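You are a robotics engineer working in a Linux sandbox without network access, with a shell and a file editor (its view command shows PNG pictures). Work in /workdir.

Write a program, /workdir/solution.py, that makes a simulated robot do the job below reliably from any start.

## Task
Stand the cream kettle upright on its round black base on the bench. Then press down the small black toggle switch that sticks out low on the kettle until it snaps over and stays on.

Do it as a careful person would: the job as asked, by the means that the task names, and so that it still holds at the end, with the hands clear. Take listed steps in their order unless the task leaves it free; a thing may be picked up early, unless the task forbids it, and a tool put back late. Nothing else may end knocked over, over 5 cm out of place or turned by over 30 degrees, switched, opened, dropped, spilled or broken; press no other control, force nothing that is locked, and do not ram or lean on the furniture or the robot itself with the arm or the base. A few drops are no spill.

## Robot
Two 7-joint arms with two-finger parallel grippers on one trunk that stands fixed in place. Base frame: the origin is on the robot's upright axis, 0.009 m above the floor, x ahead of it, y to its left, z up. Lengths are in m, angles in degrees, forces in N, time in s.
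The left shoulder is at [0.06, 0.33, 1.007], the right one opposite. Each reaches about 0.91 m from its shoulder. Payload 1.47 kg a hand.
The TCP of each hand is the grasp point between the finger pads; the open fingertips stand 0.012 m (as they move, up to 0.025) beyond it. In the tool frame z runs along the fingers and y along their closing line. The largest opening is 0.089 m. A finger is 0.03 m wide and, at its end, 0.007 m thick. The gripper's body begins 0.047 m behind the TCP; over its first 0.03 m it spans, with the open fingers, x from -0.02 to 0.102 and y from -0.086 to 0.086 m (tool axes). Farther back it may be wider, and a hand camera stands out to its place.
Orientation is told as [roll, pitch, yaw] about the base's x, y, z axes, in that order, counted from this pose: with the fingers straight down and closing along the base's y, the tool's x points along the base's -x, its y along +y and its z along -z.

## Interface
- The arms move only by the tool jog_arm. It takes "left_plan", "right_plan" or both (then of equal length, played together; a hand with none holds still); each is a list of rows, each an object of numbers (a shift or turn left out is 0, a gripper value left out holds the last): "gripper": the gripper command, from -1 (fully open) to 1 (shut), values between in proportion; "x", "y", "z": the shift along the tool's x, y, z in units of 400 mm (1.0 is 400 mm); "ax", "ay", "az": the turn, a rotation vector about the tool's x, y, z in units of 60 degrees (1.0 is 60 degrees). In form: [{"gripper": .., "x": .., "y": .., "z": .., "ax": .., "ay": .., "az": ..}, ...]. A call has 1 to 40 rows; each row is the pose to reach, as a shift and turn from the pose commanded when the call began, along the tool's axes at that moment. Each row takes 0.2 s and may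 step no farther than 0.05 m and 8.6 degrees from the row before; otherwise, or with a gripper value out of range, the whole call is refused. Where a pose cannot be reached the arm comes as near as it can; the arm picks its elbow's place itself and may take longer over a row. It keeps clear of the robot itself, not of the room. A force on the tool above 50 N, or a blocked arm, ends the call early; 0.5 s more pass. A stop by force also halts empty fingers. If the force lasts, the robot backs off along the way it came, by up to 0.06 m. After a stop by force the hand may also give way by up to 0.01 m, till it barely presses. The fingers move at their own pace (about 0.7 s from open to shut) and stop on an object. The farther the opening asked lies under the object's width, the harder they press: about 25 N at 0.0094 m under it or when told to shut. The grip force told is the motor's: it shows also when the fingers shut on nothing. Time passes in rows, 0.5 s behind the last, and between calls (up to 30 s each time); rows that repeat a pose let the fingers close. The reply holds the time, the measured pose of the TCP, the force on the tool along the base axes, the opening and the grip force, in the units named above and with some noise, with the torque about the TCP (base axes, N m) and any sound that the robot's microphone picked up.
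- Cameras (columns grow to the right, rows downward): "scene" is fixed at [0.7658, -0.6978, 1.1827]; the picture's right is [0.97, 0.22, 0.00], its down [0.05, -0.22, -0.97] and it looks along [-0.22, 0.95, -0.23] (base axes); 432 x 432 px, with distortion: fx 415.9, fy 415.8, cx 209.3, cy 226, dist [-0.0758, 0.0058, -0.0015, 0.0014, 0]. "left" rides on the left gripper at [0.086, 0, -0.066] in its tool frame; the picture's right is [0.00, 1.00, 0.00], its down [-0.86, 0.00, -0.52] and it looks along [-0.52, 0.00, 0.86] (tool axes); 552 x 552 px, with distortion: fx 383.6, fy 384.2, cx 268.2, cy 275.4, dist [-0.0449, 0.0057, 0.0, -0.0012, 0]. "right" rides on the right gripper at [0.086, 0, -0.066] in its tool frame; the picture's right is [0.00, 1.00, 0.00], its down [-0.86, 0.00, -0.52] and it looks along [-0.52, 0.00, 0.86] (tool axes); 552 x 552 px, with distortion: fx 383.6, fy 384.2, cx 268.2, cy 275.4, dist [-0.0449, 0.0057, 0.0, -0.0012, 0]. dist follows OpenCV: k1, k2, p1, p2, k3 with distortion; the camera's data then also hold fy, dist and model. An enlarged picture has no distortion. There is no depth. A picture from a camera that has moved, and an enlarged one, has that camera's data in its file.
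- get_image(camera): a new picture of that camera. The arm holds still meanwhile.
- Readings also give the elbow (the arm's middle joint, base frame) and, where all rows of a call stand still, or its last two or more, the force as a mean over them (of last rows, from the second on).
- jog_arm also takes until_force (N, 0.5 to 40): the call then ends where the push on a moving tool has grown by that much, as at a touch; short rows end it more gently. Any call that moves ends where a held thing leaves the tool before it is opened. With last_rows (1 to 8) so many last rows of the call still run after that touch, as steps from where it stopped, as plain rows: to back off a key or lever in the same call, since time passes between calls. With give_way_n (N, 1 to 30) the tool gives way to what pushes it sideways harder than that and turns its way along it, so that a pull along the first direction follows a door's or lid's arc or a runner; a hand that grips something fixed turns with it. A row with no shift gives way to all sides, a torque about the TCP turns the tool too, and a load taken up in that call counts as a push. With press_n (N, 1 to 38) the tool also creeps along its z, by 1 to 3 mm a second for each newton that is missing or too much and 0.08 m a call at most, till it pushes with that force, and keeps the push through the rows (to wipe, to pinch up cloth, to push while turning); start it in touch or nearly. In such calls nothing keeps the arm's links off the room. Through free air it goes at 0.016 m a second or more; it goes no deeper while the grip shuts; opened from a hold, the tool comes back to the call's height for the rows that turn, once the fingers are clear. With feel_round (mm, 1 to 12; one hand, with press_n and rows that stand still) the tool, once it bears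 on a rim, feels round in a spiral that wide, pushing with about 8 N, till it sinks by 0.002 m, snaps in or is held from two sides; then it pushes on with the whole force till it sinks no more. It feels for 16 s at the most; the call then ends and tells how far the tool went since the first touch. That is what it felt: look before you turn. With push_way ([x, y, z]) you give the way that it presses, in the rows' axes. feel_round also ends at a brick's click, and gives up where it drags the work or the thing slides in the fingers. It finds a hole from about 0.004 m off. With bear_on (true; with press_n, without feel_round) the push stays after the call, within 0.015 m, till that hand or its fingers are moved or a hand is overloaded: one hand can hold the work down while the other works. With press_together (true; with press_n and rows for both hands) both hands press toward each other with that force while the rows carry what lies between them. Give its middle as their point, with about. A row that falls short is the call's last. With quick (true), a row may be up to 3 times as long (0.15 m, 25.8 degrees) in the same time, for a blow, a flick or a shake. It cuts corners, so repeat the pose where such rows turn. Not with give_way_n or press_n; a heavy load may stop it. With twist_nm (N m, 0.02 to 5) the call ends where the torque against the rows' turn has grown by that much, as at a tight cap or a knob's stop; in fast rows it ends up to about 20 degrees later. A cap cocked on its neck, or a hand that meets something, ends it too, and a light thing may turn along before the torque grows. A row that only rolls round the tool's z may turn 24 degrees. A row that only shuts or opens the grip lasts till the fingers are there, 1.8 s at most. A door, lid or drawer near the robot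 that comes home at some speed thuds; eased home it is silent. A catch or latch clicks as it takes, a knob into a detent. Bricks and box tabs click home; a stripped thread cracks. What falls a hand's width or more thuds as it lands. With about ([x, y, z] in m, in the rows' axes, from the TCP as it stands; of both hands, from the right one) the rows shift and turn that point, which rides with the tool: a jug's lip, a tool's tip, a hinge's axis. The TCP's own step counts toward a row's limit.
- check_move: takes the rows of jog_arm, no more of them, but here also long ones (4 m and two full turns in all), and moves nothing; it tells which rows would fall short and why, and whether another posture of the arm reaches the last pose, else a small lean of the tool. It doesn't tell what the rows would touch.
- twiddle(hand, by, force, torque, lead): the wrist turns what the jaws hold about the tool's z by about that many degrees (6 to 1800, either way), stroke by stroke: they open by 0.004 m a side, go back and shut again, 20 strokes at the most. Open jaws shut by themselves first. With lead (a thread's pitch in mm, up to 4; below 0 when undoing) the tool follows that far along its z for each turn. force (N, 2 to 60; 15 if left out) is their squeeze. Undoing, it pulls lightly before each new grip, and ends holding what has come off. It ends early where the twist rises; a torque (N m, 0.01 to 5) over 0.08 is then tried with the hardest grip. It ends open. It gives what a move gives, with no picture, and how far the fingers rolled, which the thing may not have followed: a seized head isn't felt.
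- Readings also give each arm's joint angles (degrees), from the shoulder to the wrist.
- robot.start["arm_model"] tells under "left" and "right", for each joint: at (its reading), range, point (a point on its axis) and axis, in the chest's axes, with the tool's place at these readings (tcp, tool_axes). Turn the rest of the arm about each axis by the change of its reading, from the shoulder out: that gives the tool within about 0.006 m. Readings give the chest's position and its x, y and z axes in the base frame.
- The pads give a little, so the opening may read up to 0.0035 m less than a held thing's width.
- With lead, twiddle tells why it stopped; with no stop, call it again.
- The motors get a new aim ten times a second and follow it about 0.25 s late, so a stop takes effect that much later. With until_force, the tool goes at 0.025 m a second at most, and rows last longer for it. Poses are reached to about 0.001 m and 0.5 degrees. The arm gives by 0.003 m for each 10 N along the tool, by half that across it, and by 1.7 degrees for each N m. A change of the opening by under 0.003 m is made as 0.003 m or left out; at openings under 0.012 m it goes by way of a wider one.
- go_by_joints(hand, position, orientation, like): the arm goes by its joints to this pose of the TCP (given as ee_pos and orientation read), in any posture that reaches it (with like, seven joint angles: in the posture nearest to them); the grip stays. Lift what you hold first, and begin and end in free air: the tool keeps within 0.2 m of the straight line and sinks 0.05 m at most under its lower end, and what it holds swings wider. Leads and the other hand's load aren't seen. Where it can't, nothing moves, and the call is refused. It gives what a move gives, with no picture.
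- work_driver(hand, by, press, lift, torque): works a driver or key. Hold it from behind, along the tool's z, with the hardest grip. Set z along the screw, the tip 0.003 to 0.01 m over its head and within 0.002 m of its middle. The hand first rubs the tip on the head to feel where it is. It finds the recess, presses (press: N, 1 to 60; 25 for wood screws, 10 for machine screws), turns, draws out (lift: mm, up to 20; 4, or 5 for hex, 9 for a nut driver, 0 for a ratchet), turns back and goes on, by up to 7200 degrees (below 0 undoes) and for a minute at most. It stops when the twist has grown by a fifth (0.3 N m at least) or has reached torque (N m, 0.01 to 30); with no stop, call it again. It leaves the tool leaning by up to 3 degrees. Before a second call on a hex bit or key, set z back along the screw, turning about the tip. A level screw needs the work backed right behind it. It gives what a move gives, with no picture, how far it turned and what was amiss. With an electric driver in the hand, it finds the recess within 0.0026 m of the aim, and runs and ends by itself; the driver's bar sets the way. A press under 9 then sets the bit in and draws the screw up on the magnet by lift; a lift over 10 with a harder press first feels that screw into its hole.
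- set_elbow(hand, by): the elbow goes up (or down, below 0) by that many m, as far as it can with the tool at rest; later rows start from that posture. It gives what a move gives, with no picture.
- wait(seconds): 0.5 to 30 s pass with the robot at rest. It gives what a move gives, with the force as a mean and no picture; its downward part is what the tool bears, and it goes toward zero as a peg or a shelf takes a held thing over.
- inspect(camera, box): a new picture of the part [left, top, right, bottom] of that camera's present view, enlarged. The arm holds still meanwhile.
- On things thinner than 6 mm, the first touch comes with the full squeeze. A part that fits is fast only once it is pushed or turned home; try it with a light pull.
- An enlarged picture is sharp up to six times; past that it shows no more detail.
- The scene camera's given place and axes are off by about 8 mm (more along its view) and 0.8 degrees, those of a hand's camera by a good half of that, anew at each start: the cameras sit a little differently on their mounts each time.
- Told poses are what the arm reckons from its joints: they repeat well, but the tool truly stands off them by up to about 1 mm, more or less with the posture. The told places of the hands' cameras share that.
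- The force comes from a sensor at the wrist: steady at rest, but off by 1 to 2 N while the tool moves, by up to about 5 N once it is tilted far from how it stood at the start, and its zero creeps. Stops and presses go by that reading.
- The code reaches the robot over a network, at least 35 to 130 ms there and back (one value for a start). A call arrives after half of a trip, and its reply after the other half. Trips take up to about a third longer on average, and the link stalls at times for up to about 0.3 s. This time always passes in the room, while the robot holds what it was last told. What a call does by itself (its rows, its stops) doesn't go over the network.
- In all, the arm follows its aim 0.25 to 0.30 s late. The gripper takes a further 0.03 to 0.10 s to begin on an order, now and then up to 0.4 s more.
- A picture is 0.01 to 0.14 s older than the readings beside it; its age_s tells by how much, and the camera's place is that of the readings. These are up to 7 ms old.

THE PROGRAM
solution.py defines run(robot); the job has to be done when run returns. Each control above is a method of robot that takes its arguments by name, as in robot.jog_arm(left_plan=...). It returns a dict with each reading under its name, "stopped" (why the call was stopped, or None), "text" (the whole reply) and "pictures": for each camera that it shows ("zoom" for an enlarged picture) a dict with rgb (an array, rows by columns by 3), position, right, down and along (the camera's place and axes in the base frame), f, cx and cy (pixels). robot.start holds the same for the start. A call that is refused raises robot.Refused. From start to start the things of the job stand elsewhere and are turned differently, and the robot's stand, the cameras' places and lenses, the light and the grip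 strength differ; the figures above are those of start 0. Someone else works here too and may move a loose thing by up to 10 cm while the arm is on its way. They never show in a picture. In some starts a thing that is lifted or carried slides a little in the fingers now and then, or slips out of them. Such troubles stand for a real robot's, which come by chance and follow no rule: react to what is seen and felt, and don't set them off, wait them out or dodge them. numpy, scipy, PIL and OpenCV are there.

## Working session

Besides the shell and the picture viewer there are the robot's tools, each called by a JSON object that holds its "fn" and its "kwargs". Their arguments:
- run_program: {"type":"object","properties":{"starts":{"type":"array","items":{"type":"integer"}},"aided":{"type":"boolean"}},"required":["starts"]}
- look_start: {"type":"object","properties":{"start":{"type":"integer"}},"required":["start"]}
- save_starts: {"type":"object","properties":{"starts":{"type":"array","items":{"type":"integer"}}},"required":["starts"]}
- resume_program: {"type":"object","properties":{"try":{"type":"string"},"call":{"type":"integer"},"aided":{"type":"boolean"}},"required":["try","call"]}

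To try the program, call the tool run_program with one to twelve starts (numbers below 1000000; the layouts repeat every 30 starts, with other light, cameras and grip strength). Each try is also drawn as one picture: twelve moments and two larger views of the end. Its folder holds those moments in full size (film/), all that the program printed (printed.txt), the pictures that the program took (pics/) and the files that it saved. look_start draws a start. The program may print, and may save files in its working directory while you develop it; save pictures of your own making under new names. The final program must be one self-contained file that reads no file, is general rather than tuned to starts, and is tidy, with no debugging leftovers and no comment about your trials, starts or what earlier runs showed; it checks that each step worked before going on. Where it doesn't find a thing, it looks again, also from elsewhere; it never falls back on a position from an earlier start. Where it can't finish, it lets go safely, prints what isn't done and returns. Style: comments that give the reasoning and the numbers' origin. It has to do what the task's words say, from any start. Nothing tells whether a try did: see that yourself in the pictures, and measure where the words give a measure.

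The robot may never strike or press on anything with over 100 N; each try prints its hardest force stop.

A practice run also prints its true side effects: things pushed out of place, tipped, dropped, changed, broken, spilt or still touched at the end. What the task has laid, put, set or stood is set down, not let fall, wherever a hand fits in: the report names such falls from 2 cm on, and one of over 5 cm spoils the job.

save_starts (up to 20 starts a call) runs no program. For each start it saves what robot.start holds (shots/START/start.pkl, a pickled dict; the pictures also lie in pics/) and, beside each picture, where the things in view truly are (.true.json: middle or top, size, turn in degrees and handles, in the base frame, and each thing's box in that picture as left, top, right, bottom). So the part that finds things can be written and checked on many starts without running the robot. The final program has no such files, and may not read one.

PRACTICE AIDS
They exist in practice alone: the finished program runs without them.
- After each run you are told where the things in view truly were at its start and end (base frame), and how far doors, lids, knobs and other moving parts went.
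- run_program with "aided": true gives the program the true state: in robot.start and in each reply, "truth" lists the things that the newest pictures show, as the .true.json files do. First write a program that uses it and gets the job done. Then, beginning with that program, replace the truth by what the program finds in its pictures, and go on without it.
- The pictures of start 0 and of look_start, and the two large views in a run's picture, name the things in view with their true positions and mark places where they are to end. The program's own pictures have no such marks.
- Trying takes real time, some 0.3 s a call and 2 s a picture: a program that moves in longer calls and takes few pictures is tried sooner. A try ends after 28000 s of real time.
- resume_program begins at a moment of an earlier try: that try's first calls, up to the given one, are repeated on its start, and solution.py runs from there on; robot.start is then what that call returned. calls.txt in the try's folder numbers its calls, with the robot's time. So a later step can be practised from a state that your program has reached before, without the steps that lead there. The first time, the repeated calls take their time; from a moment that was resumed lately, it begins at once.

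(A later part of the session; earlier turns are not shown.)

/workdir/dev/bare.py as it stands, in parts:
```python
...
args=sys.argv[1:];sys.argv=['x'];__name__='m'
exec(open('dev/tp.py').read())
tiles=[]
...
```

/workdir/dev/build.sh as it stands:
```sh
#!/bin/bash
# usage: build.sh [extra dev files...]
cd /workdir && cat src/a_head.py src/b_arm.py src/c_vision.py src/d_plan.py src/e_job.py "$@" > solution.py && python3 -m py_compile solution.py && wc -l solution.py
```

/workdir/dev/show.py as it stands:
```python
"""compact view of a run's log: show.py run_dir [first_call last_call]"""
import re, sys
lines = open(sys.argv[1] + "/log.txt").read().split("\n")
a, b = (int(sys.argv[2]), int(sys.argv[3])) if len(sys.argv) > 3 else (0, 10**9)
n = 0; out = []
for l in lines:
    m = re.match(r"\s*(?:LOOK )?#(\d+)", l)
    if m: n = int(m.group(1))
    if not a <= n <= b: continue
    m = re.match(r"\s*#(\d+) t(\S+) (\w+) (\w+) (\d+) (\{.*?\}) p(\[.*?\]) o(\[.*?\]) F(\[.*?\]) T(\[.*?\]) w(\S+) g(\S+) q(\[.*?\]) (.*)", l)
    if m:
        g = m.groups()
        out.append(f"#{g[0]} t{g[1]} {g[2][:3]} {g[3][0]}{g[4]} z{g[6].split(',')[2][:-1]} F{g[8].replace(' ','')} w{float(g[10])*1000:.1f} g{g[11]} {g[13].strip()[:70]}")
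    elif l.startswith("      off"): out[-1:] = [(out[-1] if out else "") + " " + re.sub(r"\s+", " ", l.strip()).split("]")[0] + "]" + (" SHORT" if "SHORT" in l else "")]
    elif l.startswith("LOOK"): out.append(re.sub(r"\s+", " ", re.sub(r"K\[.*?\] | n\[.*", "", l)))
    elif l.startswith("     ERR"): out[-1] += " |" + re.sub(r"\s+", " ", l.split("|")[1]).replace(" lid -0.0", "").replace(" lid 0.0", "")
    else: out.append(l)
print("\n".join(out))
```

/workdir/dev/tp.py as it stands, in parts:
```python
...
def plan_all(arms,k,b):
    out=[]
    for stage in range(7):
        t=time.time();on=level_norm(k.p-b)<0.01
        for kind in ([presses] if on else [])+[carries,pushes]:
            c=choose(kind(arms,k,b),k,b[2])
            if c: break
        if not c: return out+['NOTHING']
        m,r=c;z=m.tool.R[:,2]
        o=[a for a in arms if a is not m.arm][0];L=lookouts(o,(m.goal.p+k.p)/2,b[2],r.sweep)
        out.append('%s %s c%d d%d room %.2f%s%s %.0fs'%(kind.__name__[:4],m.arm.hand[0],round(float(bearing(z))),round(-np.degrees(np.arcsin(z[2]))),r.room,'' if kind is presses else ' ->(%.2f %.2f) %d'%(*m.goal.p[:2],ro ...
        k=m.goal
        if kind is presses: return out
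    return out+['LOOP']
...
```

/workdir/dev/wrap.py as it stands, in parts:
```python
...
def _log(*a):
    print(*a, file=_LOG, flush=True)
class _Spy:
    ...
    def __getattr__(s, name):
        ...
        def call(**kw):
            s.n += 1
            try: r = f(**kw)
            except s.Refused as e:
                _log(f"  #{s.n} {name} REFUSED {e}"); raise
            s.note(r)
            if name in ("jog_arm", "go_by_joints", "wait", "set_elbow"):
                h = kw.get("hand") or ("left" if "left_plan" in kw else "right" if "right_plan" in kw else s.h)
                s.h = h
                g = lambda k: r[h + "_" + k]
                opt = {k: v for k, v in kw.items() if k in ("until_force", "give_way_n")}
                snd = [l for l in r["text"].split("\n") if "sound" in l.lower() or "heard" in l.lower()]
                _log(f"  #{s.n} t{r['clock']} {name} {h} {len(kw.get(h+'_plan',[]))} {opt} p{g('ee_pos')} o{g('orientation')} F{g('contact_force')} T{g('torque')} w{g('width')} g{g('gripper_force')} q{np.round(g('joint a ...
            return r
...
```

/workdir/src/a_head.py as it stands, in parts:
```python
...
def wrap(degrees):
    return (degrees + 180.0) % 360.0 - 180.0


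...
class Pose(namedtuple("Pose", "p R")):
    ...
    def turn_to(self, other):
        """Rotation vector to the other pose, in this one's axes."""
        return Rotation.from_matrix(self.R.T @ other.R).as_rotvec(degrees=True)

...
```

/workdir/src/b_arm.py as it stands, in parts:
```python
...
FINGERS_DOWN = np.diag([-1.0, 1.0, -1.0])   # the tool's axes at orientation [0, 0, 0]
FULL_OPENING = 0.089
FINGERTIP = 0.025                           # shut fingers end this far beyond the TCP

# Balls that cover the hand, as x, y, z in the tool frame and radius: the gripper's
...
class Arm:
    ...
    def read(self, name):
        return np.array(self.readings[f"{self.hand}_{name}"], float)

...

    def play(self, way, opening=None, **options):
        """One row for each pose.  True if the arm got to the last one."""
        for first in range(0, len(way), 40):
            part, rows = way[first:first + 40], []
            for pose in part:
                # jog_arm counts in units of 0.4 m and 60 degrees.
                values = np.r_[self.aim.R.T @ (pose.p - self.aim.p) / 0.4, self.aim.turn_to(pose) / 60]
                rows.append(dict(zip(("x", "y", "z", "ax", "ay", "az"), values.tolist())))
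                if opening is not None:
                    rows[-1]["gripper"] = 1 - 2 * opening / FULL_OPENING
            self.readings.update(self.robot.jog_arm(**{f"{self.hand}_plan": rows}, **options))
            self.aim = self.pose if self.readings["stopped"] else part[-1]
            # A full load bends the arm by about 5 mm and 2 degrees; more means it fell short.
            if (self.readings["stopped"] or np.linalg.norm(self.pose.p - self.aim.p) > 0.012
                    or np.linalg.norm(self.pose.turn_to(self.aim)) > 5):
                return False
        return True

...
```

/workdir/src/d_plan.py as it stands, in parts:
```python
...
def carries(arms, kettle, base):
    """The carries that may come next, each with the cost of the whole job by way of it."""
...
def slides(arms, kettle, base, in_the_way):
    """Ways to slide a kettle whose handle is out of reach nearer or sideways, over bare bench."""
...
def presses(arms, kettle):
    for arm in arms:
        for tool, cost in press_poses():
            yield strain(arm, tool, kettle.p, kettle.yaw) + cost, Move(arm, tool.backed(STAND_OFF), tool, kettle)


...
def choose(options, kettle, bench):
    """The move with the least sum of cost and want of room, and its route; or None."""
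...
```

```bash
cd /workdir && python3 - <<'E'
s=open('src/b_arm.py').read()
old=s[s.index('    def play(self, way'):s.index('            self.aim = self.pose if self.readings["stopped"]')]
new='''    def plan(self, way, opening=None):
        """The robot's rows for these poses, which count in units of 0.4 m and 60 degrees."""
        rows = []
        for pose in way:
            values = np.r_[self.aim.R.T @ (pose.p - self.aim.p) / 0.4, self.aim.turn_to(pose) / 60]
            rows.append(dict(zip(("x", "y", "z", "ax", "ay", "az"), values.tolist())))
            if opening is not None:
                rows[-1]["gripper"] = 1 - 2 * opening / FULL_OPENING
        return {f"{self.hand}_plan": rows}

    def reaches(self, way):
        """Ask the robot, before the hand is loaded, whether it can follow this way."""
        some = way[::-(len(way) // MOST_ROWS + 1)][::-1]
        return "fall short" not in self.robot.check_move(**self.plan(some))["text"]

    def play(self, way, opening=None, **options):
        """One row for each pose.  True if the arm got to the last one."""
        for first in range(0, len(way), MOST_ROWS):
            part = way[first:first + MOST_ROWS]
            self.readings.update(self.robot.jog_arm(**self.plan(part, opening), **options))
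'''
s=s.replace(old,new).replace('FULL_OPENING = 0.089\n','FULL_OPENING = 0.089\nMOST_ROWS = 40                              # in one call\n')
s=s.replace("Ask the robot, before the hand is loaded, whether it can follow this way.","Ask the robot whether it can follow this way.")
open('src/b_arm.py','w').write(s)
t=open('dev/tp.py').read()
t=t.replace('''        for kind in ([presses] if on else [])+[carries,pushes]:
            c=choose(kind(arms,k,b),k,b[2])''','''        for kind in ([presses] if on else [])+[carries,slides]:
            c=choose(presses(arms,k) if kind is presses else carries(arms,k,b) if kind is carries else slides(arms,k,b,np.zeros((0,3))),k,b[2])''')
open('dev/tp.py','w').write(t)
w=open('dev/wrap.py').read()
w=w.replace('''            if name in ("jog_arm"''','''            if name == "check_move" and "every row" not in r["text"]: _log(f"  #{s.n} check_move", r["text"][:400].replace("\\n", " "))
            if name in ("jog_arm"''')
open('dev/wrap.py','w').write(w)
E
dev/build.sh dev/wrap.py; export OMP_NUM_THREADS=1; timeout 500 python3 dev/tp.py 0 11 17 19 4 12
```

```text
1337 solution.py
0 [0.74 0.16] -40 [ 0.68 -0.14] carr r c90 d10 room 1.00 ->(0.68 -0.14) -60 0s | pres r c105 d45 room 1.00 0s
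11 [0.91 0.2 ] -85 [ 0.72 -0.28] slid l c67 d30 room 0.97 ->(0.86 0.05) -85 1s | carr r c90 d10 room 0.90 ->(0.72 -0.28) -110 1s | pres r c120 d45 room 1.00 0s
17 [0.75 0.14] -13 [ 0.68 -0.17] slid l c-36 d30 room 1.00 ->(0.63 0.04) -13 1s | carr r c90 d10 room 1.00 ->(0.68 -0.17) -60 0s | pres r c105 d45 room 1.00 0s
19 [0.69 0.23] 37 [ 0.79 -0.12] carr l c-90 d22 room 0.83 ->(0.72 0.12) 110 5s | carr r c-90 d22 room 0.98 ->(0.79 -0.12) 160 2s | pres l c150 d45 room 1.00 0s
4 [0.88 0.2 ] -101 [ 0.91 -0.2 ] carr l c90 d10 room 0.86 ->(0.89 0.08) -110 0s | carr r c90 d10 room 0.89 ->(0.91 -0.20) -110 0s | pres r c120 d45 room 1.00 0s
12 [0.66 0.27] 87 [ 0.73 -0.05] carr l c-90 d22 room 0.87 ->(0.73 -0.05) 120 2s | pres l c-165 d45 room 1.00 0s
```

{"fn": "run_program", "kwargs": {"starts": [0,11,17,19,12,8], "aided": true}}

```text
start 0: the program ran to its end; ended at 140 s after 114 calls; force stops 0; side effects: none; picture: runs/011_start0/film.png
truly, at the start (base frame, m): kettle middle [0.76, 0.142, 0.939], turned -40.0 degrees; kettle base top [0.677, -0.137, 0.858], turned 1.0 degrees; kettle switch middle [0.716, 0.053, 0.863], turned to -0.0 degrees (shut 0.0, open 14.0); kettle lid middle [0.739, 0.161, 1.04], turned to -0.0 degrees (shut 0.0, open 82.0)
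truly, at the end (base frame, m): kettle middle [0.691, -0.164, 0.955], turned -59.0 degrees; kettle switch middle [0.622, -0.234, 0.87], turned to 14.0 degrees (shut 0.0, open 14.0); kettle lid middle [0.677, -0.14, 1.056], turned to -0.0 degrees (shut 0.0, open 82.0); kettle base middle [0.677, -0.137, 0.853], turned -179.0 degrees
truly, parts that move: kettle switch turns from 0 (shut) to 14 (open) degrees: -0 at the start, -0 to 14 on the way, 14 at the end; kettle lid turns from 0 (shut) to 82 (open) degrees: -0 at the start, -0 to -0 on the way, -0 at the end; tea bench right drawer slides from 0 (shut) to 370 (open) mm: 63.9 at the start, 63.9 to 63.9 on the way, 63.9 at the end
Done: the kettle stands on its base and its switch is on.

start 11: the program ran to its end; ended at 253 s after 177 calls; force stops 0; side effects: none; picture: runs/011_start11/film.png
truly, at the start (base frame, m): kettle middle [0.912, 0.166, 0.952], turned -85.0 degrees; kettle base top [0.716, -0.284, 0.87], turned -152.0 degrees; kettle switch middle [0.817, 0.133, 0.876], turned to -0.0 degrees (shut 0.0, open 14.0); lid middle [0.675, 0.352, 0.913], turned -87.0 degrees
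truly, at the end (base frame, m): kettle middle [0.711, -0.314, 0.968], turned -101.0 degrees; kettle switch middle [0.613, -0.32, 0.882], turned to 14.0 degrees (shut 0.0, open 14.0); kettle lid middle [0.717, -0.287, 1.069], turned to -0.0 degrees (shut 0.0, open 82.0); kettle base middle [0.716, -0.284, 0.865], turned 28.0 degrees
truly, parts that move: kettle switch turns from 0 (shut) to 14 (open) degrees: -0 at the start, -0 to 14 on the way, 14 at the end; kettle lid turns from 0 (shut) to 82 (open) degrees: -0 at the start, -0 to -0 on the way, -0 at the end; microwave power dial turns from 0 (shut) to 180 (open) degrees: 180 at the start, 180 to 180 on the way, 180 at the end; microwave timer dial turns from 0 (shut) to 300 (open) degrees: 0 at the start, 0 to 0 on the way, 0 at the end; tea bench left drawer slides from 0 (shut) to 370 (open) mm: 0 at the start, 0 to 0 on the way, 0 at the end; microwave door turns from 0 (shut) to 100 (open) degrees: 0 at the start, 0 to 0 on the way, 0 at the end; tea bench right drawer slides from 0 (shut) to 370 (open) mm: 50 at the start, 50 to 50 on the way, 50 at the end
Looking again: the carry was stopped.
Done: the kettle stands on its base and its switch is on.

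start 17: the program ran to its end; ended at 753 s after 447 calls; force stops 0; side effects: none; picture: runs/011_start17/film.png
truly, at the start (base frame, m): kettle middle [0.778, 0.133, 0.95], turned -13.0 degrees; kettle base top [0.681, -0.169, 0.869], turned 4.0 degrees; kettle switch middle [0.779, 0.034, 0.874], turned to -0.0 degrees (shut 0.0, open 14.0); kettle lid middle [0.751, 0.14, 1.051], turned to -0.0 degrees (shut 0.0, open 82.0); kettle base middle [0.681, -0.169, 0.863], turned -176.0 degrees
truly, at the end (base frame, m): kettle middle [0.695, 0.053, 0.95], turned 0.0 degrees; kettle base top [0.681, -0.169, 0.869], turned 4.0 degrees; kettle switch middle [0.719, -0.044, 0.874], turned to 0.0 degrees (shut 0.0, open 14.0); kettle lid middle [0.667, 0.053, 1.051], turned to -0.0 degrees (shut 0.0, open 82.0); kettle base middle [0.681, -0.169, 0.863], turned -176.0 degrees; lid middle [0.742, 0.466, 0.911], turned -91.0 degrees; lunch box middle [0.742, 0.466, 0.882], turned -91.0 degrees
truly, parts that move: kettle switch turns from 0 (shut) to 14 (open) degrees: -0 at the start, -0 to -0 on the way, 0 at the end; kettle lid turns from 0 (shut) to 82 (open) degrees: -0 at the start, -0 to -0 on the way, -0 at the end; microwave power dial turns from 0 (shut) to 180 (open) degrees: 180 at the start, 180 to 180 on the way, 180 at the end; microwave timer dial turns from 0 (shut) to 300 (open) degrees: 0 at the start, 0 to 0 on the way, 0 at the end; tea bench left drawer slides from 0 (shut) to 370 (open) mm: 0 at the start, 0 to 0 on the way, 0 at the end; tea bench right drawer slides from 0 (shut) to 370 (open) mm: 51.7 at the start, 51.7 to 51.7 on the way, 51.7 at the end
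Not done: the kettle is not on its base and the switch is not on, because too many moves did not work.

start 19: the program ran to its end; ended at 229 s after 162 calls; force stops 0; side effects: none; picture: runs/011_start19/film.png
truly, at the start (base frame, m): kettle middle [0.711, 0.253, 0.948], turned 37.0 degrees; kettle base top [0.787, -0.116, 0.866], turned -143.0 degrees; kettle switch middle [0.789, 0.191, 0.872], turned to -0.0 degrees (shut 0.0, open 14.0); kettle lid middle [0.688, 0.236, 1.049], turned to -0.0 degrees (shut 0.0, open 82.0)
truly, at the end (base frame, m): kettle middle [0.759, -0.099, 0.964], turned 152.0 degrees; kettle switch middle [0.782, -0.004, 0.878], turned to 14.0 degrees (shut 0.0, open 14.0); kettle lid middle [0.783, -0.113, 1.065], turned to -0.0 degrees (shut 0.0, open 82.0); kettle base middle [0.787, -0.116, 0.861], turned 37.0 degrees
truly, parts that move: kettle switch turns from 0 (shut) to 14 (open) degrees: -0 at the start, -0 to 14 on the way, 14 at the end; kettle lid turns from 0 (shut) to 82 (open) degrees: -0 at the start, -0 to -0 on the way, -0 at the end; microwave power dial turns from 0 (shut) to 180 (open) degrees: 180 at the start, 180 to 180 on the way, 180 at the end; microwave timer dial turns from 0 (shut) to 300 (open) degrees: 0 at the start, 0 to 0 on the way, 0 at the end; tea bench left drawer slides from 0 (shut) to 370 (open) mm: 50.4 at the start, 50.4 to 50.4 on the way, 50.4 at the end; tea bench right drawer slides from 0 (shut) to 370 (open) mm: 0 at the start, 0 to 0 on the way, 0 at the end
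Done: the kettle stands on its base and its switch is on.

start 12: the program ran to its end; ended at 208 s after 143 calls; force stops 0; side effects: none; picture: runs/011_start12/film.png
truly, at the start (base frame, m): kettle middle [0.665, 0.303, 0.946], turned 87.0 degrees; kettle base top [0.732, -0.051, 0.864], turned -87.0 degrees; kettle switch middle [0.763, 0.322, 0.87], turned to -0.0 degrees (shut 0.0, open 14.0); kettle lid middle [0.663, 0.275, 1.047], turned to -0.0 degrees (shut 0.0, open 82.0)
truly, at the end (base frame, m): kettle middle [0.715, -0.023, 0.962], turned 120.0 degrees; kettle switch middle [0.786, 0.045, 0.876], turned to 14.0 degrees (shut 0.0, open 14.0); kettle lid middle [0.729, -0.048, 1.063], turned to -0.0 degrees (shut 0.0, open 82.0); kettle base middle [0.732, -0.051, 0.859], turned 93.0 degrees
truly, parts that move: kettle switch turns from 0 (shut) to 14 (open) degrees: -0 at the start, -0 to 14 on the way, 14 at the end; kettle lid turns from 0 (shut) to 82 (open) degrees: -0 at the start, -0 to -0 on the way, -0 at the end; microwave power dial turns from 0 (shut) to 180 (open) degrees: 180 at the start, 180 to 180 on the way, 180 at the end; microwave timer dial turns from 0 (shut) to 300 (open) degrees: 0 at the start, 0 to 0 on the way, 0 at the end; tea bench left drawer slides from 0 (shut) to 370 (open) mm: 43.4 at the start, 43.4 to 43.4 on the way, 43.4 at the end; tea bench right drawer slides from 0 (shut) to 370 (open) mm: 0 at the start, 0 to 0 on the way, 0 at the end
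Looking again: the carry was stopped.
Looking again: the carry was stopped.
Done: the kettle stands on its base and its switch is on.

start 8: the program ran to its end; ended at 146 s after 114 calls; force stops 0; side effects: none; picture: runs/011_start8/film.png
truly, at the start (base frame, m): kettle middle [0.7, -0.027, 0.945], turned 88.0 degrees; kettle base top [0.782, -0.354, 0.864], turned -96.0 degrees; kettle switch middle [0.797, -0.007, 0.87], turned to -0.0 degrees (shut 0.0, open 14.0); kettle lid middle [0.698, -0.055, 1.046], turned to -0.0 degrees (shut 0.0, open 82.0)
truly, at the end (base frame, m): kettle middle [0.758, -0.332, 0.961], turned 142.0 degrees; kettle switch middle [0.798, -0.242, 0.876], turned to 14.0 degrees (shut 0.0, open 14.0); kettle lid middle [0.779, -0.35, 1.062], turned to -0.0 degrees (shut 0.0, open 82.0); kettle base middle [0.782, -0.354, 0.859], turned 84.0 degrees
truly, parts that move: kettle switch turns from 0 (shut) to 14 (open) degrees: -0 at the start, -0 to 14 on the way, 14 at the end; kettle lid turns from 0 (shut) to 82 (open) degrees: -0 at the start, -0 to -0 on the way, -0 at the end; tea bench right drawer slides from 0 (shut) to 370 (open) mm: 69.3 at the start, 69.3 to 69.3 on the way, 69.3 at the end
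Done: the kettle stands on its base and its switch is on.
```

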